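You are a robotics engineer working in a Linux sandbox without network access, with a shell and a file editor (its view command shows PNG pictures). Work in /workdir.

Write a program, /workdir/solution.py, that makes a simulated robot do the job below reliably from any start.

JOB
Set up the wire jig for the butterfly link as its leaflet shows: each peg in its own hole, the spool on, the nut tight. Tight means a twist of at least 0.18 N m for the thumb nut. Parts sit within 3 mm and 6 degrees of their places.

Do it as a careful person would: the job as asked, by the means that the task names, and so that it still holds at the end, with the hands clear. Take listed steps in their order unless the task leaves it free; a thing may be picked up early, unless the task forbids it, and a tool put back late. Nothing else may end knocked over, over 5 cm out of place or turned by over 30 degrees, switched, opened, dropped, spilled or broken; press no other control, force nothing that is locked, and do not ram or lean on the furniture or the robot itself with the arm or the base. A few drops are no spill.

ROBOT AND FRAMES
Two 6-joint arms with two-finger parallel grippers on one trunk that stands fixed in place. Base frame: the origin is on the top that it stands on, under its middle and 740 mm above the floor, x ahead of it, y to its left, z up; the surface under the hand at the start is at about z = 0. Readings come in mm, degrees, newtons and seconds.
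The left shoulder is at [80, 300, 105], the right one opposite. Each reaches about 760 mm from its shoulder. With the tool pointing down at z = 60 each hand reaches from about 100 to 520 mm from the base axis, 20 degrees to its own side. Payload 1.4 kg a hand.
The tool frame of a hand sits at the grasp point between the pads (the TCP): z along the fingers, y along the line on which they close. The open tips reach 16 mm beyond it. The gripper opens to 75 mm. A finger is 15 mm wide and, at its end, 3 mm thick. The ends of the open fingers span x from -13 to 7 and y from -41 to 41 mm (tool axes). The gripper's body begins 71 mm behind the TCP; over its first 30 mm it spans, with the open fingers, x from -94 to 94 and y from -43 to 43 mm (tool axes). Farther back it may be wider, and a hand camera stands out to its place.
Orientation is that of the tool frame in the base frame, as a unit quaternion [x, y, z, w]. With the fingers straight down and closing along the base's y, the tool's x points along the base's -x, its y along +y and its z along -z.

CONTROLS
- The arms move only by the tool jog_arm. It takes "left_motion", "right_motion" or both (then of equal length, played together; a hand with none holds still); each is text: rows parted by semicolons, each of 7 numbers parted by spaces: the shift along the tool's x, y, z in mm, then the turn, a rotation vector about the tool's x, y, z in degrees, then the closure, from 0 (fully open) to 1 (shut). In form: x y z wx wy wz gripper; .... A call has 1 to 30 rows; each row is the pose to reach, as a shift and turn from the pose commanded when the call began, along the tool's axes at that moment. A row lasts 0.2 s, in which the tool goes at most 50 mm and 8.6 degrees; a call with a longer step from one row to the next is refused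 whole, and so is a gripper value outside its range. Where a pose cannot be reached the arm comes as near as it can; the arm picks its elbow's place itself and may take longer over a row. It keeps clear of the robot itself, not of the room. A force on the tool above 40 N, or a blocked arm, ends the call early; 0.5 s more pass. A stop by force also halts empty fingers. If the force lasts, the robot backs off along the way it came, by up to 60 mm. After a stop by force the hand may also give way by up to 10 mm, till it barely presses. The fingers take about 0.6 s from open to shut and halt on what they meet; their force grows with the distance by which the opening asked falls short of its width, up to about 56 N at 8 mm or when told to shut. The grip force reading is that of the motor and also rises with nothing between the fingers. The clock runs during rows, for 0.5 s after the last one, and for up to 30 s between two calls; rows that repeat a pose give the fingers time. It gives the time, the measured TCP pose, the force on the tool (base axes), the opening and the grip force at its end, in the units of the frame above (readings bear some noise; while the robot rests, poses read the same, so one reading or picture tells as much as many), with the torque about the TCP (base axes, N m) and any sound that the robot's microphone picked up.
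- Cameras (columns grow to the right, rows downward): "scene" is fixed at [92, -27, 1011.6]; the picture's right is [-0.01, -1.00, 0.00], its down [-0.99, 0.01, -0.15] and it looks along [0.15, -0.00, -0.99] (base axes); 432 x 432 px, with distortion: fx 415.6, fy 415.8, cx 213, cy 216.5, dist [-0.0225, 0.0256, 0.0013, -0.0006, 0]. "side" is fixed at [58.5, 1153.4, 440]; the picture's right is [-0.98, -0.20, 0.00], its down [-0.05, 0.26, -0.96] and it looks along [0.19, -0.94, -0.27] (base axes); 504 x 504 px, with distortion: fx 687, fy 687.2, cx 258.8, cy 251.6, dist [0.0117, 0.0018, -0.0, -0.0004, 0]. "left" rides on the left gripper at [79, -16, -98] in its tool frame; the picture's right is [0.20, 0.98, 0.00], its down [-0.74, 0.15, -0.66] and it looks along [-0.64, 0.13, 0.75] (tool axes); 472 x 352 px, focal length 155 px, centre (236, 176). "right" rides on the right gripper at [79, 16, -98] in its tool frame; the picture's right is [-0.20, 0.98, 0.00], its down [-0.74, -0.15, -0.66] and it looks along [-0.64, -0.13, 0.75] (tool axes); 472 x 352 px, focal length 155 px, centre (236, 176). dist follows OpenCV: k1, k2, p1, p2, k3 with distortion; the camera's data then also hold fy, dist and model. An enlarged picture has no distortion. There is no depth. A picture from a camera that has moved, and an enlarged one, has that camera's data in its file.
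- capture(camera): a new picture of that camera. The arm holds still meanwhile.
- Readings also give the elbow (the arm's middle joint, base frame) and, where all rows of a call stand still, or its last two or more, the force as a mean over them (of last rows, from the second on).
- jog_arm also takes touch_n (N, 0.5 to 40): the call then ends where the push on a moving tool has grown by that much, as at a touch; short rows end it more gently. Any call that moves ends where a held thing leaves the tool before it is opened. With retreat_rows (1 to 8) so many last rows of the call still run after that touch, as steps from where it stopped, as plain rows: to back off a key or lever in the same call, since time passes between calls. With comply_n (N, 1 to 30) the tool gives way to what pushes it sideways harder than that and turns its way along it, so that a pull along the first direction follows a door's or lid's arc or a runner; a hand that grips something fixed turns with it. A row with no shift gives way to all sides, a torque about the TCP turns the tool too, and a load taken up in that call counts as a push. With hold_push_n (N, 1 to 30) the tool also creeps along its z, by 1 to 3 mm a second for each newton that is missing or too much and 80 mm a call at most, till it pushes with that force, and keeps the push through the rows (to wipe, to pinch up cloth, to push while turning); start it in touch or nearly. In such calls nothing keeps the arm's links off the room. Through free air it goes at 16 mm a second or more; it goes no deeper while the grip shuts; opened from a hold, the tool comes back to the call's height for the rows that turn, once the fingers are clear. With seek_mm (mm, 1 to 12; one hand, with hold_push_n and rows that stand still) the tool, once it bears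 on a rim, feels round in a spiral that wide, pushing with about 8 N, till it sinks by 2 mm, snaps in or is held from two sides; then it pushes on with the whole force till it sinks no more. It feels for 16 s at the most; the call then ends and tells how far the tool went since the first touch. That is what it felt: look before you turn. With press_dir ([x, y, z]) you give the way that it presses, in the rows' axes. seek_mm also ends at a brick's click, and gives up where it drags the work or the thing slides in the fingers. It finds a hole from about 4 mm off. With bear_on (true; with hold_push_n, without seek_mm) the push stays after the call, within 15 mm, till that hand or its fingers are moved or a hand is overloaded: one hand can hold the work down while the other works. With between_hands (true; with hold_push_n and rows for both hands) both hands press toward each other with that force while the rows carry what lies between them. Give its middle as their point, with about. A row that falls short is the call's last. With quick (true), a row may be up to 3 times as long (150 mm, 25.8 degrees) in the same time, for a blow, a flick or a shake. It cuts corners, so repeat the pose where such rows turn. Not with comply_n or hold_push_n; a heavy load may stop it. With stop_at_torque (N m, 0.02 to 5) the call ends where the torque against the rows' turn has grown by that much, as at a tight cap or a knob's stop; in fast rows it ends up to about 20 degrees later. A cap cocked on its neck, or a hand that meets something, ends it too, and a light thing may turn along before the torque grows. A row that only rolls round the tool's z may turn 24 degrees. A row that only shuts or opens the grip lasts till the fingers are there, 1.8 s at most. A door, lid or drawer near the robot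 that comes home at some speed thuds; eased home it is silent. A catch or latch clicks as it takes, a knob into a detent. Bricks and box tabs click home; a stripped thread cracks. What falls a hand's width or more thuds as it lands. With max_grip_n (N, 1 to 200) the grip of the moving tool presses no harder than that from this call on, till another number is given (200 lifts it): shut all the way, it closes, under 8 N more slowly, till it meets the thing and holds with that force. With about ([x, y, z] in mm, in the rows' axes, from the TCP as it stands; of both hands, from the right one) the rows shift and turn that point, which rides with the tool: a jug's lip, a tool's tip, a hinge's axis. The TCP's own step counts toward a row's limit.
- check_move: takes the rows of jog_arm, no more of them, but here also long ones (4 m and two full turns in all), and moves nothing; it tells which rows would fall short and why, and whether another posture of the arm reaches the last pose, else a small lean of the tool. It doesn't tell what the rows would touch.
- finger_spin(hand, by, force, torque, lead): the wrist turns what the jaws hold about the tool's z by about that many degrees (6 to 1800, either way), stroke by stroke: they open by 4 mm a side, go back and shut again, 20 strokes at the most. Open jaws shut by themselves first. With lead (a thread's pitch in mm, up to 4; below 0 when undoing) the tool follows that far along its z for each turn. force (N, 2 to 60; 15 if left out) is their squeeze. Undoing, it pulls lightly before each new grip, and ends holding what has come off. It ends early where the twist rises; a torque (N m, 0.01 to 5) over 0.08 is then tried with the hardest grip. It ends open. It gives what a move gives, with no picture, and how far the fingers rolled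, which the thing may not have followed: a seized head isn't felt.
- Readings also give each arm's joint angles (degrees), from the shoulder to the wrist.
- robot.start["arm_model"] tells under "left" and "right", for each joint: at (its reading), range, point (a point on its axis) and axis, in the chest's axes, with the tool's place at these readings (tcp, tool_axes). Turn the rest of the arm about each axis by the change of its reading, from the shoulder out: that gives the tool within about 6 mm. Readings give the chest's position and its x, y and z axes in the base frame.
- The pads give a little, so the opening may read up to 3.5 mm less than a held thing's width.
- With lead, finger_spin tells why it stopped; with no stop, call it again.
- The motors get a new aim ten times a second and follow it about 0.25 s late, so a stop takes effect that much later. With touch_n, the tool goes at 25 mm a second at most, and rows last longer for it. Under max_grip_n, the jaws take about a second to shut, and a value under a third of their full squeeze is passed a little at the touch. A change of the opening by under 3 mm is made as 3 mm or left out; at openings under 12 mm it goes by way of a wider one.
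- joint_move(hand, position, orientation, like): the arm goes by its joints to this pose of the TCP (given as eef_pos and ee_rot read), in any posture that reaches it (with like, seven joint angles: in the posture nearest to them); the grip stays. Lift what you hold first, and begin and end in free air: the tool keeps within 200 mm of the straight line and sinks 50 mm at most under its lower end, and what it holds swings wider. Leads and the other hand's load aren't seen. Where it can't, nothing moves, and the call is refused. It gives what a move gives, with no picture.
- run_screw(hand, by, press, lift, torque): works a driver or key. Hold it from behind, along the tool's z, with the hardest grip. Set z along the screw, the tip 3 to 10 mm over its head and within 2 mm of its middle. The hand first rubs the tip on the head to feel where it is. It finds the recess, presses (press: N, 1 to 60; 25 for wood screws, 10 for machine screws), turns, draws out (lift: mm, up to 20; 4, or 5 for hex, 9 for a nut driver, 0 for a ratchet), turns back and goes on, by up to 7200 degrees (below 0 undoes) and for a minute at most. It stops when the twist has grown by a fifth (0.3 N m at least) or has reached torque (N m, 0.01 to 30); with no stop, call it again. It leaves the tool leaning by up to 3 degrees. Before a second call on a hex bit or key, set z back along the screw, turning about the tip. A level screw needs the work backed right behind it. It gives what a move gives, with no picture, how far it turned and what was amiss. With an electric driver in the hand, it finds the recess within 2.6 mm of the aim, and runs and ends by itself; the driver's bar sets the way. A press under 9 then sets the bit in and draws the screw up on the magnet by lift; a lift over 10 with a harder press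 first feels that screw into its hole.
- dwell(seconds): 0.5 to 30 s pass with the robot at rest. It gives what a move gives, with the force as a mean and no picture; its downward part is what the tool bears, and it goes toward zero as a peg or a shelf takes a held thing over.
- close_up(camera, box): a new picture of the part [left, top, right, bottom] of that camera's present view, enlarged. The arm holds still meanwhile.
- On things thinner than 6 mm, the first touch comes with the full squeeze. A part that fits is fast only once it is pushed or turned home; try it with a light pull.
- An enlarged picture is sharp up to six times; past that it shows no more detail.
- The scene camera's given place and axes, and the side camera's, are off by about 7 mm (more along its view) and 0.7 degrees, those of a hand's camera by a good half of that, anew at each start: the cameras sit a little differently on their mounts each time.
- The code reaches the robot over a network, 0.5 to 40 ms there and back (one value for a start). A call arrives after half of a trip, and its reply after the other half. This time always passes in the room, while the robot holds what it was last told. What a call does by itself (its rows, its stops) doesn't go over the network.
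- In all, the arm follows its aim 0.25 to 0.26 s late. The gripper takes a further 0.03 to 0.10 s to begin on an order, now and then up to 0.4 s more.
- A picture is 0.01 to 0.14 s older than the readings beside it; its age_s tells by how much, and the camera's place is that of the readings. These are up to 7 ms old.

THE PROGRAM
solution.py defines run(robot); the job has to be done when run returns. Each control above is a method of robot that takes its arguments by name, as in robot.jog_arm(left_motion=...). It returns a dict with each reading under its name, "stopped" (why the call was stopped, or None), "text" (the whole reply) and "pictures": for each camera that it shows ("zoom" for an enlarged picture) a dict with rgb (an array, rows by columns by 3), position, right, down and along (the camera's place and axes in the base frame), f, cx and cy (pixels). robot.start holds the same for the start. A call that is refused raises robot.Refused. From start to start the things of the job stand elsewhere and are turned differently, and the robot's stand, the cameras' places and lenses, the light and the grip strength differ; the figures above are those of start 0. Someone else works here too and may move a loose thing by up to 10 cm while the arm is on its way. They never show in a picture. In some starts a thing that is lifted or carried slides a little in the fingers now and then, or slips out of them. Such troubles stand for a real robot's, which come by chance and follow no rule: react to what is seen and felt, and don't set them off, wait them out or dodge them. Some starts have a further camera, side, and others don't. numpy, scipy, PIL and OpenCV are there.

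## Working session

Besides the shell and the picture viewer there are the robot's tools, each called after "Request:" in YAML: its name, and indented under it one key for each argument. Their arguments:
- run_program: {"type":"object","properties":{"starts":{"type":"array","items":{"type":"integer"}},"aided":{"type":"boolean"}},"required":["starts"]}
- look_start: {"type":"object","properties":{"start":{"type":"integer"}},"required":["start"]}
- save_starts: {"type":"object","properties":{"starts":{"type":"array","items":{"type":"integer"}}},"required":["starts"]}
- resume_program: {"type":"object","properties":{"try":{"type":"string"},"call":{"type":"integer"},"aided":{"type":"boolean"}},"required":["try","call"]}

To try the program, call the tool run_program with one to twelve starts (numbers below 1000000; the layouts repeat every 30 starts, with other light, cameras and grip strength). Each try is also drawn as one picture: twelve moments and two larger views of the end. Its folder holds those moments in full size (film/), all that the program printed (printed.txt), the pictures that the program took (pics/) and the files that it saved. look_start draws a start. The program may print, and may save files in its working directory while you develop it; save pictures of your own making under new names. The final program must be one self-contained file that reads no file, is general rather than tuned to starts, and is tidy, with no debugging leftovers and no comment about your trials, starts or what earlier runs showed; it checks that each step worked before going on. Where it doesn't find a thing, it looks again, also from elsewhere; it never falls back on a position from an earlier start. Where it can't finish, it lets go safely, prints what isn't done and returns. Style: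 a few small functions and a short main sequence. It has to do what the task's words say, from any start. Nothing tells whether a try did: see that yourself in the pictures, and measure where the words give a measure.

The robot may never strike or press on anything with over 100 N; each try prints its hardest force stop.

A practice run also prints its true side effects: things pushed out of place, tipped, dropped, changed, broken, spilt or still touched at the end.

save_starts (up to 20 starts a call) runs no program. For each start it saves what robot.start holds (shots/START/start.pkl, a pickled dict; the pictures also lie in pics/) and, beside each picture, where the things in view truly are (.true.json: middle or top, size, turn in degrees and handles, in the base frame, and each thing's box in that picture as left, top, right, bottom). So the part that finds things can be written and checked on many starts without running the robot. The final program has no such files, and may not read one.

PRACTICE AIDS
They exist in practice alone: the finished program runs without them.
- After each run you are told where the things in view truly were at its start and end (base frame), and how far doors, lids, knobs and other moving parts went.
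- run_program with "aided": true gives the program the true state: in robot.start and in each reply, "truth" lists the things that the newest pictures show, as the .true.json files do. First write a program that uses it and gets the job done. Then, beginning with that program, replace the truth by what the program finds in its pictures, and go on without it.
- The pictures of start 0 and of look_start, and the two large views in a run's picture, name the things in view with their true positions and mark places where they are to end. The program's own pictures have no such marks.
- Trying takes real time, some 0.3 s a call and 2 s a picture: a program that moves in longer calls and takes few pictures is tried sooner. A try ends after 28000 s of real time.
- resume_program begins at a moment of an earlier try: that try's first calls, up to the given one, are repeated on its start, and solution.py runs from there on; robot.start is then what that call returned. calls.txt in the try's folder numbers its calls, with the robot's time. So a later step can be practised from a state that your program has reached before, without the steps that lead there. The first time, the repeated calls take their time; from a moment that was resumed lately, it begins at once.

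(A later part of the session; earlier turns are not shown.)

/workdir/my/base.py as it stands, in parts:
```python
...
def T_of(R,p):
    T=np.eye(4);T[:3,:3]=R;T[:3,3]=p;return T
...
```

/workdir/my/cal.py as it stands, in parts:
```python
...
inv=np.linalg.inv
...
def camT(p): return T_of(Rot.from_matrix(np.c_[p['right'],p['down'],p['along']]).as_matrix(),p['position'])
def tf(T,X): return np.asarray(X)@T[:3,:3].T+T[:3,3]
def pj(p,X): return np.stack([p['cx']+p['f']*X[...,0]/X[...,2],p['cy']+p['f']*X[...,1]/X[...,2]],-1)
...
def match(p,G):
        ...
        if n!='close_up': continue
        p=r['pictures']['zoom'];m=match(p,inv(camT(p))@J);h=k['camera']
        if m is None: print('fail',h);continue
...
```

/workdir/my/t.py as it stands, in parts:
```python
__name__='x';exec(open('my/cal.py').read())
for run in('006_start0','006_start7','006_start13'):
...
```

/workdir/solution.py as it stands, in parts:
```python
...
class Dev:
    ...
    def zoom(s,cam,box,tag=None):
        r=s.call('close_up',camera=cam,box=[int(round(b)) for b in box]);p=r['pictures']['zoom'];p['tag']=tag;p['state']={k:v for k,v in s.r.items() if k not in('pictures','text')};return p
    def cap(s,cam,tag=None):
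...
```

View /workdir/my/a.png

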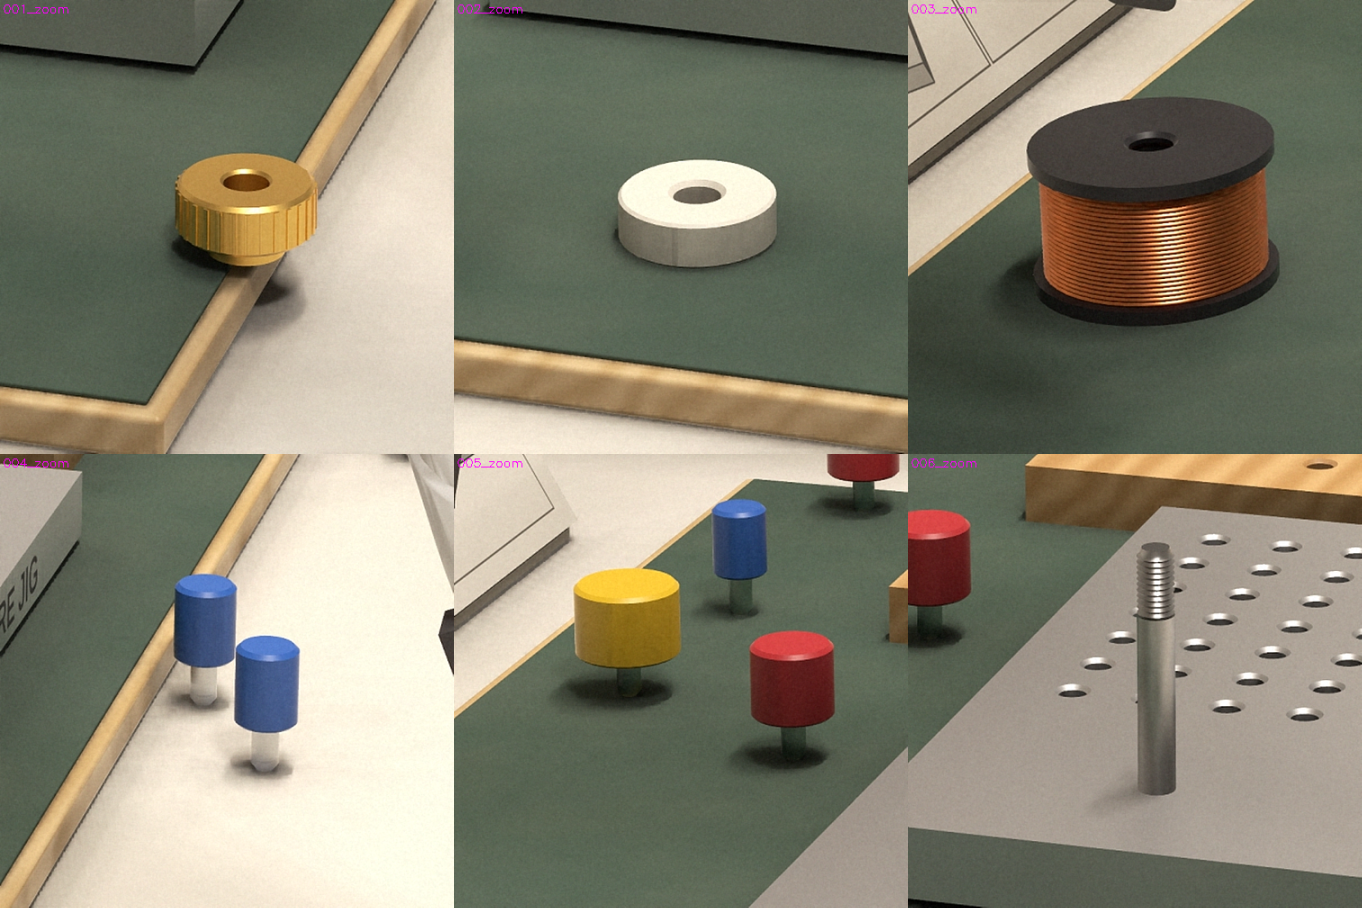

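View /workdir/my/b.png

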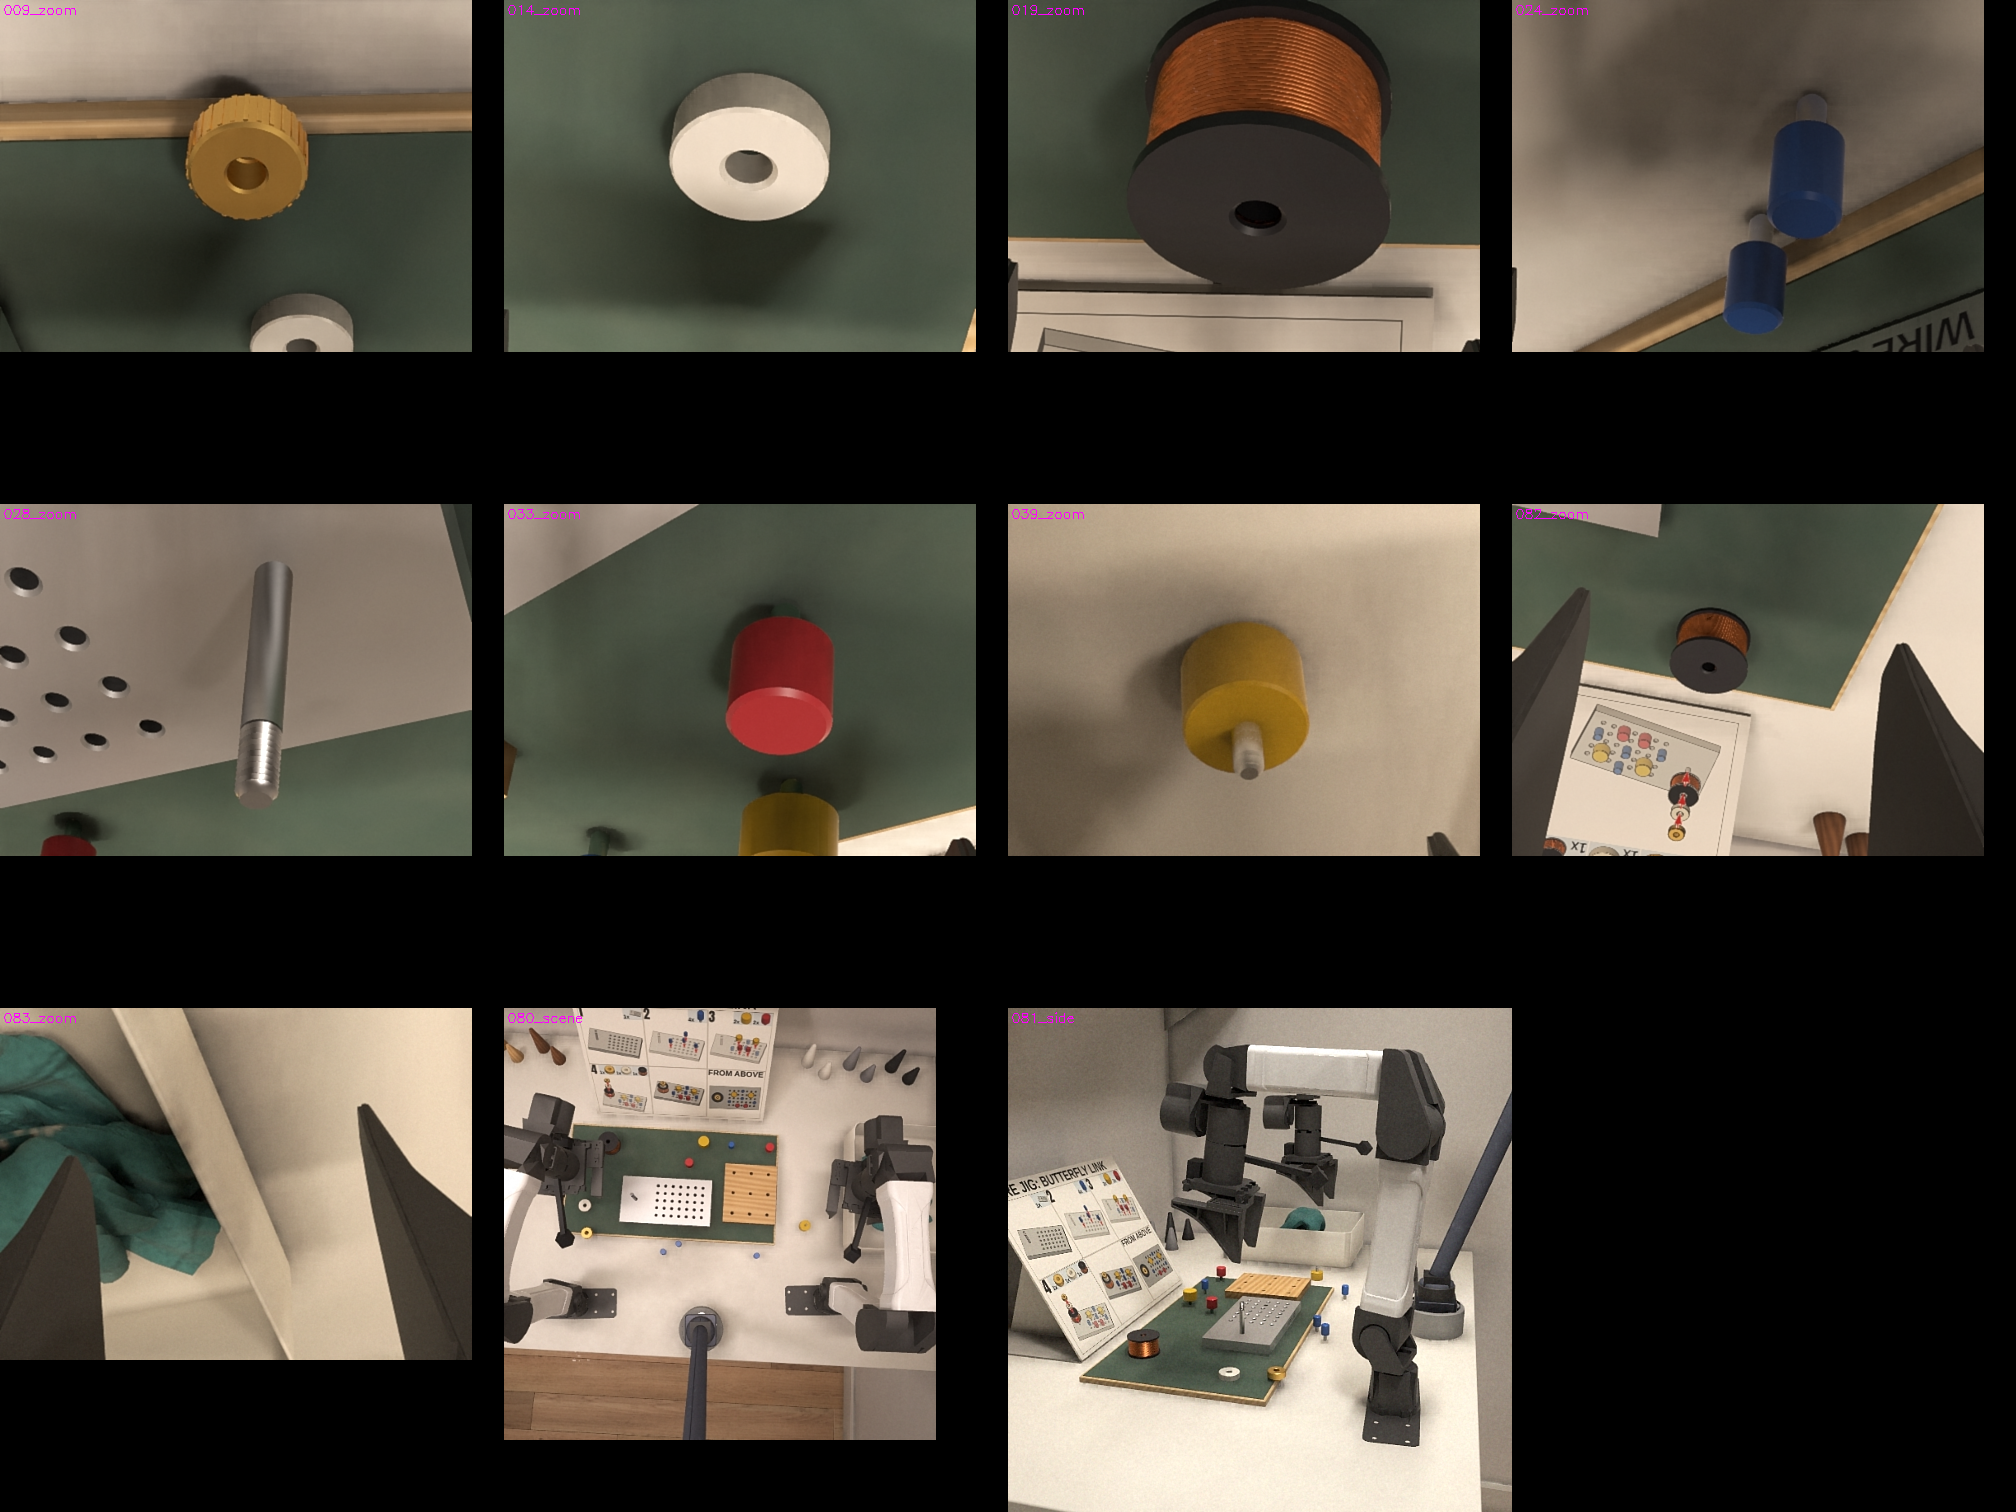

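```bash
cd /workdir
python3 - <<'E'
__name__='x';exec(open('my/cal.py').read())
st,LOG=pickle.load(open('runs/007_start0/log.pkl','rb'))
st2,L2=pickle.load(open('runs/006_start0/log.pkl','rb'))
J=T_of(Rot.from_euler('z',-94,degrees=True).as_matrix(),[300,82,26])
p=L2[0][2]['pictures']['zoom'];G=match(p,inv(camT(p))@J)[0];Tfix=inv(G)
import json
im=cv2.imread('runs/003_start0/pics/003_zoom.png');c=json.load(open('runs/003_start0/pics/003_zoom.json'))
s=2;X,Y=np.meshgrid(np.arange(-280,300,1/s),np.arange(240,-110,-1/s))
outs=[]
for z in(-1,-16):
    uv=pj(c,tf(G,np.stack([X,Y,X*0+z],-1))).astype(np.float32);o=cv2.remap(im,uv[...,0],uv[...,1],cv2.INTER_CUBIC)
    def P(x,y): return (int((x+280)*s),int((240-y)*s))
    if z==-16: cv2.rectangle(o,P(7.7-260,49.7-140),P(7.7+260,49.7+140),(255,0,255),1)
    else:
        for x in range(-250,300,50): cv2.line(o,P(x,240),P(x,-110),(255,0,0),1);cv2.putText(o,str(x),P(x,230),0,.4,(255,0,0))
        for y in range(-100,240,50): cv2.line(o,P(-280,y),P(300,y),(255,0,0),1);cv2.putText(o,str(y),P(-278,y),0,.4,(255,0,0))
    outs.append(o)
cv2.imwrite('my/a.png',np.vstack(outs))
E
```

```text
(no output)
```

View /workdir/my/a.png

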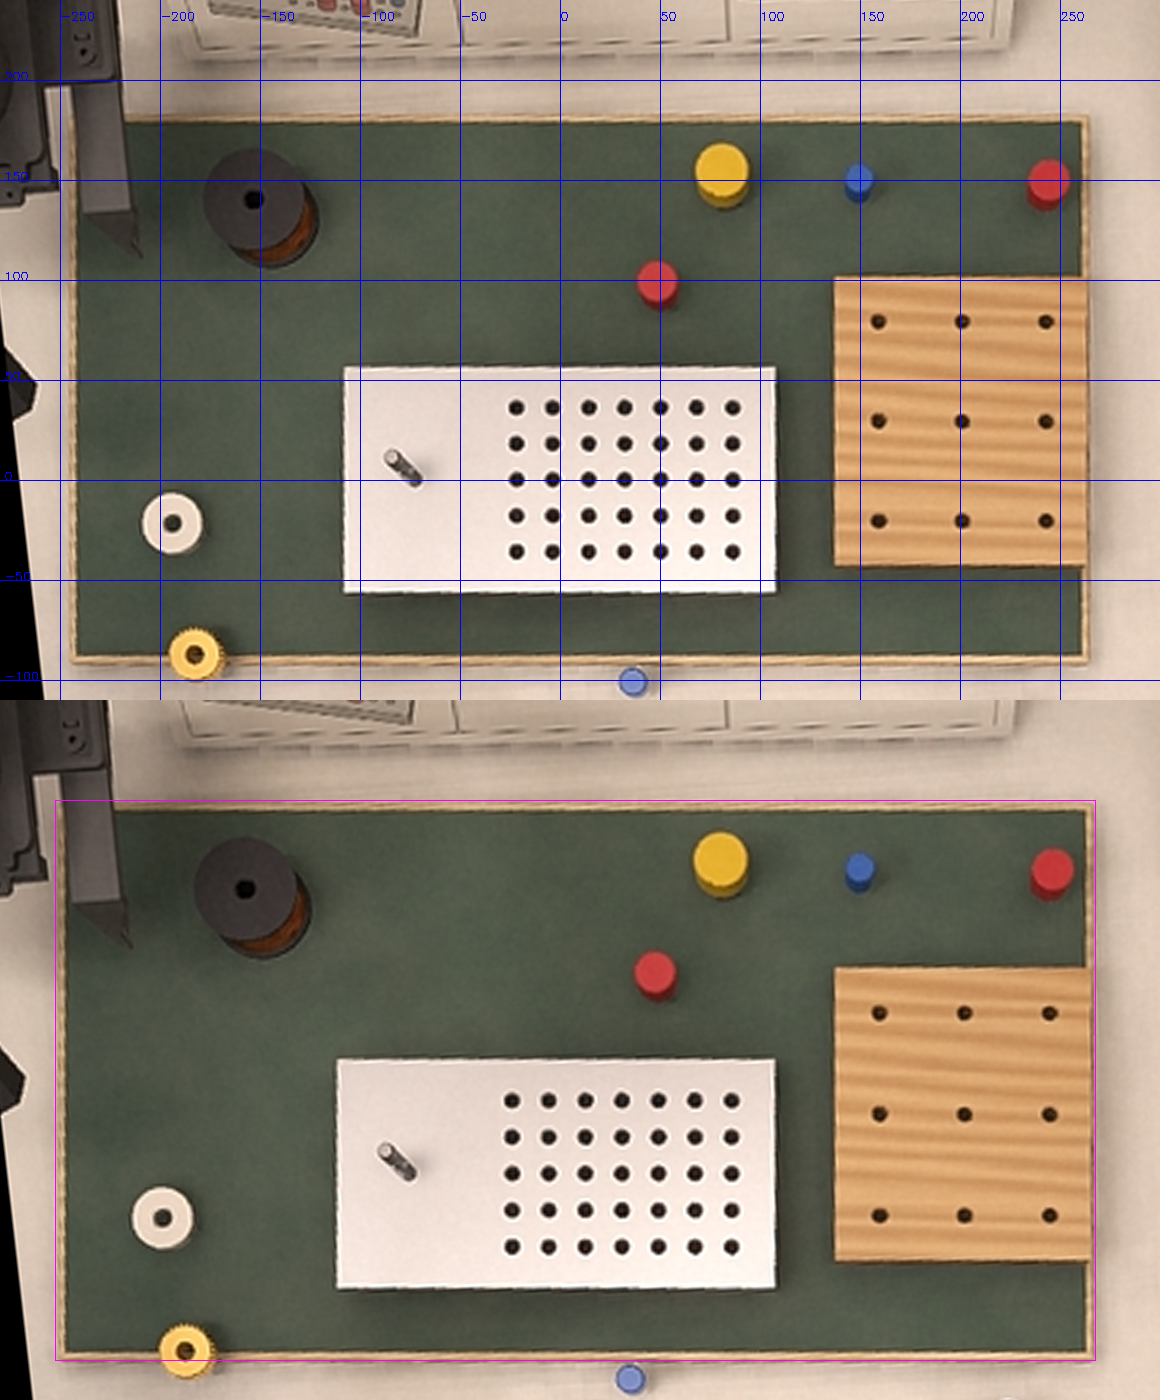

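```bash
cd /workdir; mkdir -p src; cat > src/s0_head.py <<'E'
"""Set up the wire jig for the butterfly link.

Units are mm, degrees and newtons. All places are in the jig's frame: the origin lies on the table
under the middle of the plate, x runs from the stud toward the holes, y toward the leaflet, z up.
A part's frame has its origin in the middle of its body and z along its axis, up when it is fitted.
"""
import itertools
from dataclasses import dataclass

import cv2
import numpy as np
from scipy import ndimage
from scipy.optimize import least_squares
from scipy.spatial import cKDTree
from scipy.spatial.transform import Rotation

inv, norm = np.linalg.inv, np.linalg.norm
UP = np.array([0., 0., 1.])

# ---------------------------------------------------------------- the kit and its leaflet

PLATE_TOP = 26.
HOLES = np.array([[-21.5 + 18 * col, 36. - 18 * row, PLATE_TOP] for row in range(5) for col in range(7)])
STUD = np.array([-73., 0., PLATE_TOP])
STUD_TOP = 82.
BOARD = np.array([[-252., -90, 0], [268, 190, 10]])
PLATE = np.array([[-107.5, -56, 0], [107.5, 56, PLATE_TOP]])
RACK = np.array([[138., -42, 0], [266, 102, 25]])
BASKET = np.array([[425., -115, 0], [690, 220, 95]])
LEAFLET_FOOT, LEAFLET_SPAN, LEAFLET_LEAN = 212., (-235., 270.), np.radians(27)

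# (row, column) in the leaflet's view from above; the stud lies beside column 0
PATTERN = {"blue": [(2, 3), (0, 3), (3, 0), (3, 6)], "yellow": [(1, 1), (1, 5)], "red": [(4, 2), (4, 4)]}


@dataclass(frozen=True)
class Shape:
    """A solid of revolution: a body about the origin and, under it, a thinner stem (pin or boss)."""
    radius: float
    half: float
    profile: tuple
    stem_radius: float = 0.
    stem: float = 0.
    bore: float = 0.


def peg_shape(r):
    return Shape(r, 9., ((0, -20), (1.8, -20), (3, -17.6), (3, -9), (r, -9), (r, 8), (r - 1, 9), (0, 9)), 3., 11.)


SHAPES = {
    "blue": peg_shape(7.), "yellow": peg_shape(13.), "red": peg_shape(10.),
    "spool": Shape(25., 15., ((4.4, -15), (25, -15), (25, -12), (23, -12), (23, 12), (25, 12), (25, 15), (4.4, 15)), bore=4.4),
    "collar": Shape(15., 4.5, ((4.4, -4.5), (15, -4.5), (15, 3.7), (14.2, 4.5), (5.4, 4.5), (4.4, 3.5)), bore=4.4),
    "nut": Shape(13., 4.5, ((4.1, -9.5), (7, -9.5), (7, -4.5), (13.2, -4.5), (13.2, 3.5), (12.2, 4.5), (4.3, 4.5)), 7., 5., 4.2),
}


class Trouble(Exception):
    """A step that did not work."""


E
cat > src/s1_geom.py <<'E'
# ---------------------------------------------------------------- geometry

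def frame(rotation=np.eye(3), position=(0, 0, 0)):
    pose = np.eye(4)
    pose[:3, :3], pose[:3, 3] = rotation, position
    return pose


def shift(vector):
    return frame(position=vector)


def screw(step):
    """The pose for a shift and a rotation vector."""
    return frame(cv2.Rodrigues(np.radians(np.array(step[3:], float)))[0], step[:3])


def unscrew(pose):
    return np.r_[pose[:3, 3], Rotation.from_matrix(pose[:3, :3]).as_rotvec(degrees=True)]


def turn(axis, angle):
    return screw(np.r_[0, 0, 0, np.eye(3)["xyz".index(axis)] * angle])


def apply(pose, points):
    return np.asarray(points) @ pose[:3, :3].T + pose[:3, 3]


def unit(vectors):
    return vectors / (norm(vectors, axis=-1, keepdims=True) + 1e-12)


def angle_between(a, b):
    return np.degrees(np.arccos(np.clip(unit(a) @ unit(b), -1, 1)))


def frame_along(axis, position):
    """A pose whose z is the axis, turned as little as possible from upright."""
    hinge = np.cross(UP, axis)
    hinge = unit(hinge) if norm(hinge) > 1e-9 else np.array([1., 0, 0])
    return screw(np.r_[position, hinge * angle_between(UP, axis)])


def tool_pose(position, heading, pitch=0.):
    """Fingers down, the camera behind as seen along the heading; a pitch lowers the camera's side."""
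    return shift(position) @ turn("z", heading) @ turn("y", 180 - pitch)


def box_distance(points, box):
    gap = np.maximum(box[0] - points, points - box[1])
    return norm(np.maximum(gap, 0), axis=-1) + np.minimum(gap.max(-1), 0)


def cylinder_distance(points, radius, low, high):
    gap = np.stack([np.hypot(points[..., 0], points[..., 1]) - radius,
                    np.maximum(low - points[..., 2], points[..., 2] - high)], -1)
    return norm(np.maximum(gap, 0), axis=-1) + np.minimum(gap.max(-1), 0)


@dataclass(eq=False)
class Part:
    kind: str
    pose: np.ndarray
    score: float = 0.
    fitted: bool = False

    @property
    def shape(self):
        return SHAPES[self.kind]

    @property
    def centre(self):
        return self.pose[:3, 3]

    @property
    def axis(self):
        return self.pose[:3, 2]

    def distance(self, points):
        local, shape = apply(inv(self.pose), points), self.shape
        return np.minimum(cylinder_distance(local, shape.radius, -shape.half, shape.half),
                          cylinder_distance(local, shape.stem_radius, -shape.half - shape.stem, 0))


E
cat > src/s3_arm.py <<'E'
# ---------------------------------------------------------------- the arms

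JOINTS = [0, 1, 3, 4, 5, 6]
OPEN = 75.
TIP = 16.


def finger_back(z):
    """Tool x of a finger's sloping edge; its straight edge, toward the camera, is at x = 7."""
    return np.interp(z, [-50, -38, TIP], [-97, -56, -4])


def hand_spheres(opening, side):
    """Spheres (x, y, z, radius) that outline the hand in the tool frame, padded away from the tips."""
    spheres = []
    for z, sign in itertools.product([16, 13, 10, 6, 2, -3, -9, -16, -24, -32, -40, -50, -60], (-1, 1)):
        thickness, pad = 3 + (TIP - z) * .25, (TIP - z) * .06
        for x in np.linspace(finger_back(z), 7, 4 + int((TIP - z) / 10)):
            spheres += [(x, sign * (opening / 2 + y), z, pad) for y in (0, thickness)]
    reach = max(38., opening / 2 + 18)
    spheres += [(x, y * reach, -73, 16) for x in (-82, -55, -28, -2) for y in (-1, -.5, 0, .5, 1)]
    spheres += [(-43, 0, z, 36) for z in (-105, -135, -165, -195)] + [(-82, 0, -102, 24)]
    spheres += [(x, -side * 12, -120 + x * .12, 12) for x in (5, 25, 45, 65)] + [(93, -side * 16, -108, 23)]
    return np.array(spheres, float)


def camera_pose(picture):
    axes = np.column_stack([picture["right"], picture["down"], picture["along"]])
    return frame(Rotation.from_matrix(axes).as_matrix(), picture["position"])


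class Arm:
    """One arm: its kinematics, the errors found in them, and its moves."""

    def __init__(self, cell, name):
        self.cell, self.name, self.side = cell, name, 1 if name == "left" else -1
        start = cell.robot.start
        model = start["arm_model"][name]
        self.home, self.limits = np.array(model["at"])[JOINTS], np.array(model["range"])[JOINTS]
        self.points = np.array(model["point"])[JOINTS] + start["chest position"]
        self.axes = unit(np.array(model["axis"])[JOINTS])
        self.home_pose = frame(Rotation.from_matrix(np.array(model["tool_axes"]).T).as_matrix(),
                               np.add(model["tcp"], start["chest position"]))
        self.mount = inv(self.reading) @ camera_pose(start["pictures"][name])
        self.offsets, self.mount_error, self.local = np.zeros(6), np.zeros(6), np.eye(4)
        self.closure, self.held = 0., None

    @property
    def reading(self):
        state = self.cell.state
        return frame(Rotation.from_quat(state[self.name + "_ee_rot"]).as_matrix(), state[self.name + "_eef_pos"])

    @property
    def joints(self):
        return np.array(self.cell.state[self.name + "_joint angles"])[JOINTS]

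    @property
    def opening(self):
        return self.cell.state[self.name + "_opening"]

    @property
    def lens(self):
        """The camera's pose in the tool frame."""
        return self.mount @ screw(self.mount_error)

    @property
    def pose(self):
        return self.local @ self.corrected(self.reading, self.joints)

    @property
    def foot(self):
        return apply(self.cell.base, self.points[0])

    def chain(self, joints):
        """The tool's pose and each joint's point and axis in the base frame."""
        rotation, position, points, axes = np.eye(3), np.zeros(3), [], []
        for point, axis, angle in zip(self.points, self.axes, np.radians(joints - self.home)):
            points.append(rotation @ point + position)
            axes.append(rotation @ axis)
            rotation = rotation @ cv2.Rodrigues(axis * angle)[0]
            position = points[-1] - rotation @ point
        return frame(rotation, position) @ self.home_pose, np.array(points), np.array(axes)

    def forward(self, joints):
        return self.cell.base @ self.chain(joints + self.offsets)[0]

    def corrected(self, reading, joints):
        """Where the tool truly is when the motors read this pose."""
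        return self.forward(joints) @ inv(self.chain(joints)[0]) @ reading

    def solve(self, pose, near=None, margin=3.):
        """The joint readings that put the tool at the pose, or None."""
        goal = inv(self.cell.base) @ pose
        if near is None:
            away = goal[:3, 3] - 150 * goal[:3, 2] - self.points[0]
            near = np.array([np.degrees(np.arctan2(away[1], away[0])) * self.axes[0, 2], 20, 85, 55, 90, 0])
        joints, weight, last = near.copy(), np.array([1, 1, 1, 3, 3, 3.]), np.inf
        for _ in range(30):
            tool, points, axes = self.chain(joints + self.offsets)
            twist = np.degrees(cv2.Rodrigues(goal[:3, :3] @ tool[:3, :3].T)[0][:, 0])
            error = np.r_[goal[:3, 3] - tool[:3, 3], twist] * weight
            if norm(error) < .03:
                return joints
            if abs(last - norm(error)) < .005 * last:
                break
            last = norm(error)
            slope = np.vstack([np.radians(np.cross(axes, tool[:3, 3] - points)).T, axes.T]) * weight[:, None]
            step = np.linalg.solve(slope.T @ slope + .02 * np.eye(6), slope.T @ error)
            joints = np.clip(joints + step * min(1, 35 / np.abs(step).max()),
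                             self.limits[:, 0] + margin, self.limits[:, 1] - margin)
        return None

    def slack(self, joints):
        """Degrees to the nearest joint limit."""
        return np.minimum(joints - self.limits[:, 0], self.limits[:, 1] - joints).min()

    def spheres(self, joints, hand):
        """The hand's spheres and those of wrist and forearm, placed in the room."""
        tool, points, _ = self.chain(joints + self.offsets)
        links = np.vstack([np.linspace(points[2], points[3], 5), points[4]])
        centres = apply(self.cell.base, np.vstack([apply(tool, hand[:, :3]), links]))
        return centres, np.r_[hand[:, 3], [45.] * len(links)]

    def rows(self, steps):
        return "; ".join(" ".join(f"{value:.3f}" for value in (*step, self.closure)) for step in steps)

    def jog(self, steps, **options):
        return self.cell.call("jog_arm", **{self.name + "_motion": self.rows(steps)}, **options)

    def step_to(self, pose):
        """The row that takes the tool from where it is to the pose."""
        joints = self.solve(inv(self.local) @ pose, self.joints, margin=0.)
        if joints is None:
            raise Trouble(f"the {self.name} arm cannot reach there")
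        return unscrew(inv(self.reading) @ self.chain(joints)[0])

    def move(self, pose, pace=20., **options):
        """Go in a straight line, by at most pace mm a row."""
        step = self.step_to(pose)
        count = int(np.clip(np.ceil(max(norm(step[:3]) / pace, norm(step[3:]) / 6)), 1, 30))
        return self.jog([step * (i + 1) / count for i in range(count)], **options)

    def settle(self, pose, within=.8, tries=6):
        """Repeat small moves until the soft joints have come to the pose."""
        for _ in range(tries):
            error = unscrew(inv(self.pose) @ pose)
            if norm(error[:3]) < within and norm(error[3:]) < 1.2:
                break
            self.move(pose)

    def follow(self, path):
        """Go through a row of joint readings."""
        for first in range(0, len(path), 18):
            origin = inv(self.reading)
            steps = [unscrew(origin @ self.chain(joints)[0]) for joints in path[first:first + 18]]
            if self.jog(steps)["stopped"]:
                raise Trouble(f"the {self.name} arm was stopped on its way")

    def grip(self, opening, **options):
        self.closure = float(np.clip(1 - opening / OPEN, 0, 1))
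        return self.jog([np.zeros(6)] * 2, **options)


E
cat > src/s4_plan.py <<'E'
# ---------------------------------------------------------------- keeping clear of things

def room_distance(cell, points, ignore=()):
    """Distance from each point to the table, the furniture, the robot's stands and the parts."""
    x, y, z = points.T
    leaflet = np.maximum.reduce([(LEAFLET_FOOT - y) * np.cos(LEAFLET_LEAN) + z * np.sin(LEAFLET_LEAN),
                                 LEAFLET_SPAN[0] - x, x - LEAFLET_SPAN[1], z - 270])
    in_base = apply(inv(cell.base), points)
    found = [z, leaflet, cylinder_distance(points - STUD * [1, 1, 0], 4, 0, STUD_TOP),
             cylinder_distance(in_base, 56, 0, 45), cylinder_distance(in_base, 40, 0, 90),
             cylinder_distance(in_base + np.outer(z, [.35, 0, 0]), 35, 0, 1000)]
    found += [box_distance(points, box) for box in (BOARD, PLATE, RACK, BASKET)]
    found += [cylinder_distance(in_base - arm.points[0] * [1, 1, 0], 55, 0, 140) for arm in cell.arms]
    found += [part.distance(points) for part in cell.parts if part not in ignore]
    return np.min(found, axis=0)


def loaded_hand(arm):
    """The hand's spheres as it is now, with one for what it holds."""
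    hand = hand_spheres(arm.opening, arm.side)
    if arm.held is None:
        return hand
    shape = arm.held.shape
    return np.vstack([hand, [*arm.held.centre, np.hypot(shape.radius, shape.half)],
                      [*apply(arm.held.pose, [0, 0, -shape.half - shape.stem]), shape.stem_radius]])


def clearance(arm, joints, hand, ignore=()):
    centres, radii = arm.spheres(joints, hand)
    return (room_distance(arm.cell, centres, ignore) - radii).min()


def gap_between(first, second):
    """The least gap between two sets of spheres."""
    (a, radii_a), (b, radii_b) = first, second
    squares = (a * a).sum(1)[:, None] + (b * b).sum(1) - 2 * a @ b.T
    return (np.sqrt(np.maximum(squares, 0)) - radii_a[:, None] - radii_b).min()


def joint_line(arm, start, goal):
    """Joint readings from start to goal, in steps that fit a row."""
    poses = [arm.chain(joints)[0] for joints in np.linspace(start, goal, 9)]
    steps = np.array([unscrew(inv(a) @ b) for a, b in zip(poses, poses[1:])])
    count = int(np.ceil(8 * max(norm(steps[:, :3], axis=1).max() / 36, norm(steps[:, 3:], axis=1).max() / 7, .01)))
    return list(np.linspace(start, goal, count + 1)[1:])


def raised(arm, joints, height):
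    """A posture with the tool so much higher, leaning outward if it has to."""
    pose = arm.forward(joints)
    outward = unit((pose[:3, 3] - arm.foot) * [1, 1, 0])
    for lean in (0, 12, 25):
        goal = screw(np.r_[pose[:3, 3] + height * (UP - .3 * outward), np.cross(outward, UP) * lean]) @ frame(pose[:3, :3])
        found = arm.solve(goal, joints)
        if found is not None:
            return found
    return joints


def travel(arm, goal):
    """Go to a posture by the shortest of some ways that keep clear of everything."""
    start, hand, other = arm.joints, loaded_hand(arm), arm.cell.other(arm)
    other_spheres = other.spheres(other.joints, loaded_hand(other))

    def room(joints):
        return min(clearance(arm, joints, hand), gap_between(arm.spheres(joints, hand), other_spheres))

    def ways():
        yield [start, goal]
        for height in (30, 60, 100):
            first, last = raised(arm, start, height), raised(arm, goal, height)
            yield [start, first, last, goal]
            yield [start, first, np.r_[(first[0] + last[0]) / 2, -15, 100, 65, 90, (first[5] + last[5]) / 2], last, goal]

    ends, best = (room(start), room(goal)), (-np.inf, None)
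    for stops in ways():
        path = [joints for a, b in zip(stops, stops[1:]) for joints in joint_line(arm, a, b)]
        checks = np.vstack([np.linspace(a, b, 3)[1:] for a, b in zip([start] + path, path)])
        wanted = np.minimum.reduce([np.full(len(checks), 22.), ends[0] - 2 + 2. * np.arange(len(checks)),
                                    ends[1] - 2 + 2. * np.arange(len(checks))[::-1]])
        spare = min(room(joints) - least for joints, least in zip(checks, wanted))
        best = max(best, (spare, path), key=lambda way: way[0])
        if spare >= 0:
            break
    if best[0] < -14:
        raise Trouble(f"no clear way for the {arm.name} arm")
    arm.local = np.eye(4)
    arm.follow(best[1])


def park(arm):
    """Fold the arm over its stand, out of the scene camera's way."""
    goal = np.array([55. * arm.side * arm.axes[0, 2], -35, 108, 80, 90, 0])
    if np.abs(arm.joints - goal).max() > 5:
        travel(arm, goal)


def heading_from(arm, position):
    away = position - arm.foot
    return np.degrees(np.arctan2(away[1], away[0]))


E
cat > src/s2_view.py <<'E'
# ---------------------------------------------------------------- pictures

class View:
    """An enlarged picture and the pose from which it was taken."""

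    def __init__(self, picture, pose, arm=None):
        self.rgb, self.pose, self.arm = picture["rgb"].astype(np.float32), pose, arm
        self.f, self.middle = picture["f"], np.array([picture["cx"], picture["cy"]]) - .5
        self.reported = camera_pose(picture)
        self.joints, self.opening = (arm.joints, arm.opening) if arm else (None, None)

    @property
    def eye(self):
        return self.pose[:3, 3]

    def project(self, local):
        return self.middle + self.f * local[..., :2] / np.maximum(local[..., 2:], 1.)

    def pixels(self, points):
        return self.project((points - self.eye) @ self.pose[:3, :3])

    def rays(self, pixels):
        flat = (np.asarray(pixels, float) - self.middle) / self.f
        return unit(np.concatenate([flat, np.ones_like(flat[..., :1])], -1) @ self.pose[:3, :3].T)

    def at_height(self, pixels, z):
        rays = self.rays(pixels)
        return self.eye + rays * (z - self.eye[2]) / rays[..., 2:]

    def contains(self, pixels, border=0.):
        return ((pixels >= border) & (pixels <= np.array(self.rgb.shape[1::-1]) - 1 - border)).all(-1)

    def from_above(self, low, high, z, scale):
        """The picture as a map of the level z, scale pixels to the mm, and where it is covered."""
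        xs, ys = np.meshgrid(np.arange(low[0], high[0], 1 / scale), np.arange(low[1], high[1], 1 / scale))
        pixels = self.pixels(np.stack([xs, ys, np.full_like(xs, z)], -1))
        return sample(self.rgb, pixels), self.contains(pixels)


def sample(image, pixels):
    grid = pixels.astype(np.float32).reshape(len(pixels), -1, 2)
    values = cv2.remap(image, grid, None, cv2.INTER_LINEAR, borderMode=cv2.BORDER_REPLICATE)
    return values.reshape(pixels.shape[:-1] + image.shape[2:])


def look(cell, arm, centre, radius):
    """A close-up of the ball about the centre, from a hand's camera or, with no arm, the scene camera."""
    name = arm.name if arm else "scene"
    whole = View(cell.robot.start["pictures"][name], arm.pose @ arm.lens if arm else cell.scene_pose)
    corners = whole.pixels(centre + radius * np.vstack([np.eye(3), -np.eye(3)]) @ whole.pose[:3, :3].T)
    size = np.array(whole.rgb.shape[1::-1])
    half = size / 2 * np.clip((np.ptp(corners, axis=0) / size).max(), 1 / 6, 1)
    middle = np.clip((corners.min(0) + corners.max(0)) / 2, half, size - half)
    box = [int(round(value)) for value in (*(middle - half), *(middle + half))]
    picture = cell.call("close_up", camera=name, box=box)["pictures"]["zoom"]
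    if arm is None:
        return View(picture, cell.scene_pose)
    return View(picture, arm.local @ arm.corrected(camera_pose(picture), arm.joints) @ screw(arm.mount_error), arm)


# ---------------------------------------------------------------- finding the jig

def dark_spots(view, low, high, scale=3):
    """Middles of the round dark spots, as large as the jig's holes, at the level of its plate."""
    level = PLATE_TOP - .7
    image, covered = view.from_above(low, high, level, scale)
    grey = cv2.GaussianBlur(image.mean(2), (0, 0), .4 * scale)
    ground = cv2.morphologyEx(grey, cv2.MORPH_CLOSE, cv2.getStructuringElement(cv2.MORPH_ELLIPSE, (11 * scale,) * 2))
    dark = 1 - grey / (ground + 3)
    response = cv2.GaussianBlur(np.clip(dark - .25, 0, .3), (0, 0), 2 * scale)
    covered = ndimage.minimum_filter(covered, 11 * scale, mode="constant")
    peaks = (response == ndimage.maximum_filter(response, 8 * scale)) & (response > .07) & covered
    spots, reach = [], 5 * scale
    for row, col in np.argwhere(peaks):
        patch = np.clip(dark[row - reach:row + reach + 1, col - reach:col + reach + 1] - .65 * dark[row, col], 0, .1)
        if patch.any() and not patch[[0, -1]].any() and not patch[:, [0, -1]].any():
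            spots.append([*(low + (ndimage.center_of_mass(patch)[::-1] + np.array([col, row]) - reach) / scale), level])
    return np.array(spots).reshape(-1, 3)


def match_grid(spots, max_shift):
    """Pair the spots with the jig's holes by growing the grid from a seed; gives both lists of indices."""
    best, grid = (0, [], []), HOLES[:, :2]
    if len(spots) < 8:
        return best[1:]
    tree = cKDTree(spots[:, :2])
    crowded = np.argsort(tree.query(spots[:, :2], 8)[0].sum(1))
    for seed, hole in itertools.product(spots[crowded[:3], :2], grid):
        if norm(seed - hole) > max_shift:
            continue
        placed = grid + seed - hole
        for reach, tolerance in ((27, 5), (45, 3), (200, 3), (200, 2)):
            gaps, nearest = tree.query(placed)
            good = (gaps < tolerance) & (norm(grid - hole, axis=1) < reach)
            warp = cv2.findHomography(grid[good], spots[nearest[good], :2])[0] if good.sum() >= 5 else None
            if warp is None:
                break
            placed = cv2.perspectiveTransform(grid[None], warp)[0]
        else:
            best = max(best, (good.sum() - .01 * norm(seed - hole), np.flatnonzero(good), nearest[good]), key=lambda m: m[0])
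    return best[1:]


def resect(view, points, pixels, spread):
    """The view's pose that best explains the pixels, given how far off it may be (mm, degrees)."""
    spread = np.repeat(spread, 3)

    def errors(step):
        seen = view.project(apply(inv(view.pose @ screw(step)), points))
        return np.r_[(seen - pixels).ravel() / .35, step / spread]

    return view.pose @ screw(least_squares(errors, np.zeros(6), loss="soft_l1").x)


def register(view, max_shift, spread):
    """Correct the view's pose by the jig's holes; gives the indices of the holes that it shows."""
    low, high = HOLES.min(0)[:2] - max_shift - 10, HOLES.max(0)[:2] + max_shift + 10
    spots = dark_spots(view, low, high)
    holes, chosen = match_grid(spots, max_shift)
    if len(holes) < 8:
        return []
    view.pose = resect(view, HOLES[holes] - .7 * UP, view.pixels(spots[chosen]), spread)
    return holes


def find_jig(cell):
    """Place the robot and the scene camera in the jig's frame."""
    cell.base = np.eye(4)
    cell.scene_pose = camera_pose(cell.robot.start["pictures"]["scene"])
    for middle in ((290, 30), (290, 200), (290, -140)):
        view = look(cell, None, np.r_[middle, PLATE_TOP], 210)
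        spots = dark_spots(view, np.subtract(middle, 230.), np.add(middle, 230.), 2)
        if len(spots) < 30:
            continue
        gaps, near = cKDTree(spots).query(spots, 5)
        links = (spots[near] - spots[:, None])[np.abs(gaps - 18) < 1.5]
        field = np.median(spots[(np.abs(gaps - 18) < 1.5).sum(1) >= 3], axis=0)
        heading = np.degrees(np.angle(((links[:, 0] + 1j * links[:, 1]) ** 4).sum())) / 4
        found = []
        for quarter in range(4):
            base = shift(HOLES.mean(0) * [1, 1, 0]) @ turn("z", -heading - 90 * quarter) @ shift(-field * [1, 1, 0])
            holes, chosen = match_grid(apply(base, spots), 40)
            if len(holes) >= 28:
                base = shift((HOLES[holes] - apply(base, spots[chosen])).mean(0) * [1, 1, 0]) @ base
                ends = apply(inv(base), [[x, y, PLATE_TOP] for x in (-55, 122) for y in (-45, -25, 25, 45)])
                light = sample(view.rgb, view.pixels(ends)).mean(1)
                found.append((light[:4].mean() - light[4:].mean(), base))
        if found:
            cell.base = max(found, key=lambda guess: guess[0])[1]
            cell.scene_pose = cell.base @ cell.scene_pose
            view = look(cell, None, HOLES.mean(0), 90)
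            if len(register(view, 8, (9, .7))) >= 25:
                cell.scene_pose = view.pose
                return
    raise Trouble("the jig was not found")


E
cat > src/s5_cell.py <<'E'
# ---------------------------------------------------------------- the robot in its room

class Cell:
    """The robot, its latest readings and what is known of the things before it."""

    def __init__(self, robot):
        self.robot, self.state = robot, robot.start
        self.base, self.scene_pose, self.parts = np.eye(4), np.eye(4), []
        self.arms = [Arm(self, "left"), Arm(self, "right")]

    def other(self, arm):
        return self.arms[arm is self.arms[0]]

    def call(self, control, **arguments):
        try:
            reply = getattr(self.robot, control)(**arguments)
        except self.robot.Refused as refusal:
            raise Trouble(f"{control} was refused: {refusal}") from refusal
        if "left_eef_pos" in reply:
            self.state = reply
        return reply


def survey_postures(arm):
    """Some unlike postures from which the hand's camera overlooks the jig's holes."""
    field, hand, chosen = HOLES.mean(0), hand_spheres(OPEN, arm.side), []
    for swing, pitch in ((0, 8), (-60, 15), (60, 15), (15, 35), (-25, 0)):
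        for scale, extra in itertools.product((1, .6, .3), (0, 10, 20)):
            pose = tool_pose(field, heading_from(arm, field) + swing * scale, pitch + extra) @ shift([-25, 0, -115])
            joints = arm.solve(pose, margin=5.)
            if joints is not None and clearance(arm, joints, hand) > 25:
                chosen.append(joints)
                break
    return chosen


def fit_errors(cell, sights):
    """Find the joints' offsets, the cameras' mounts and the robot's place from sights of the jig."""
    base = cell.base

    def adopt(values):
        cell.base = base @ screw([*values[:2], 0, 0, 0, values[2]])
        for arm, own in zip(cell.arms, values[3:].reshape(2, 12)):
            arm.offsets, arm.mount_error = own[:6], own[6:]

    def errors(values):
        adopt(values)
        found = [values / np.r_[15, 15, 1, np.tile([1, 1, 1, 2.5, 2.5, 2.5, 4, 4, 4, .4, .4, .4], 2)]]
        for view in sights:
            expected = view.arm.corrected(view.reported, view.joints) @ screw(view.arm.mount_error)
            found.append(unscrew(view.arm.lens @ inv(expected) @ view.pose @ inv(view.arm.lens)) / np.repeat([.8, .25], 3))
        return np.concatenate(found)

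    adopt(least_squares(errors, np.zeros(27), loss="soft_l1", f_scale=2.).x)


def calibrate(cell):
    """Let each hand's camera look at the jig from several sides, and learn the arm's errors from that."""
    sights = []
    for arm in cell.arms:
        for joints in survey_postures(arm):
            travel(arm, joints)
            view = look(cell, arm, HOLES.mean(0), 80)
            holes = register(view, 45, (30, 10))
            if len(holes) >= 31:
                sights.append(view)
                fit_errors(cell, sights)
        park(arm)
        if sum(view.arm is arm for view in sights) < 2:
            raise Trouble(f"the {arm.name} camera did not see the jig")
    return sights


E
cat > my/devlog.py <<'E'
import pickle, time, traceback
np.set_printoptions(precision=2, suppress=True, linewidth=200)
class Rec:
    def __init__(s, robot):
        s._r = robot; s.start = robot.start; s.Refused = robot.Refused; s.log = []; s.notes = []
    def __getattr__(s, name):
        def f(**k):
            try: r = getattr(s._r, name)(**k)
            except s.Refused as e:
                s.log.append((name, k, str(e))); raise
            s.log.append((name, k, r)); return r
        return f
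    def save(s): pickle.dump((s.start, s.log, s.notes), open('log.pkl', 'wb'))
def note(*a):
    REC.notes.append((len(REC.log), ' '.join(f'{x:.2f}' if isinstance(x, float) else str(x) for x in a)))
def truth(cell):
    tr = cell.robot.start['truth']; return tr if isinstance(tr, list) else tr['things']
def kind_of(name):
    for k in SHAPES:
        if k in name and 'cone' not in name: return k
_run = run
def run(robot):
    global REC
    REC = Rec(robot)
    try: _run(REC)
    except Exception:
        note(traceback.format_exc()); print(traceback.format_exc()[-600:])
    REC.save()
E
cat > my/e5.py <<'E'
def run(robot):
    cell=Cell(robot)
    find_jig(cell);note('base',unscrew(inv(cell.base)))
    for arm in cell.arms: park(arm)
    for arm in cell.arms: look(cell,arm,arm.pose[:3,3]+arm.pose[:3,2]*10,58)
    for x,y in itertools.product((-190,20,230),(-130,100)): look(cell,None,np.array([x,y,15.]),150)
    sights=calibrate(cell);note('sights',len(sights),[(a.offsets,a.mount_error) for a in cell.arms])
    th=[t for t in truth(cell) if kind_of(t['name'])]
    j=np.array(cell.base);jt=[t for t in truth(cell) if t['name']=='wire jig']
    for t in th:
        look(cell,None,apply(cell.base,t['centre']),35)
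    cell.parts=[Part(kind_of(t['name']),shift(apply(cell.base,t['centre'])+UP*3)) for t in th]
    rng=np.random.default_rng(int(abs(th[0]['centre'][0])))
    for arm in cell.arms:
        for t,p in zip(th,cell.parts):
            if not(t['tilt'] or rng.random()<(.5 if p.kind in('nut','collar','spool') else .15)): continue
            if min(cell.arms,key=lambda a:norm(a.foot-p.centre)) is not arm: continue
            for sw,pitch in itertools.product((0,30,-30,60,-60),(10,25,0)):
                q=arm.solve(tool_pose(p.centre+UP*50,heading_from(arm,p.centre)+sw,pitch)@shift([-5,0,0]))
                if q is not None and clearance(arm,q,hand_spheres(75,arm.side))>18: break
            else: note('no hover',t);continue
            travel(arm,q);look(cell,arm,p.centre,35);note('hover',t['name'],t['centre'])
            if rng.random()<.3: look(cell,arm,arm.pose[:3,3]+arm.pose[:3,2]*10,58)
        park(arm)
E
cat > my/build.sh <<'E'
#!/bin/bash
cd /workdir; cat src/s*.py "$@" my/devlog.py > solution.py; python3 -m py_compile solution.py
E
chmod +x my/build.sh; my/build.sh my/e5.py
```

```text
(no output)
```

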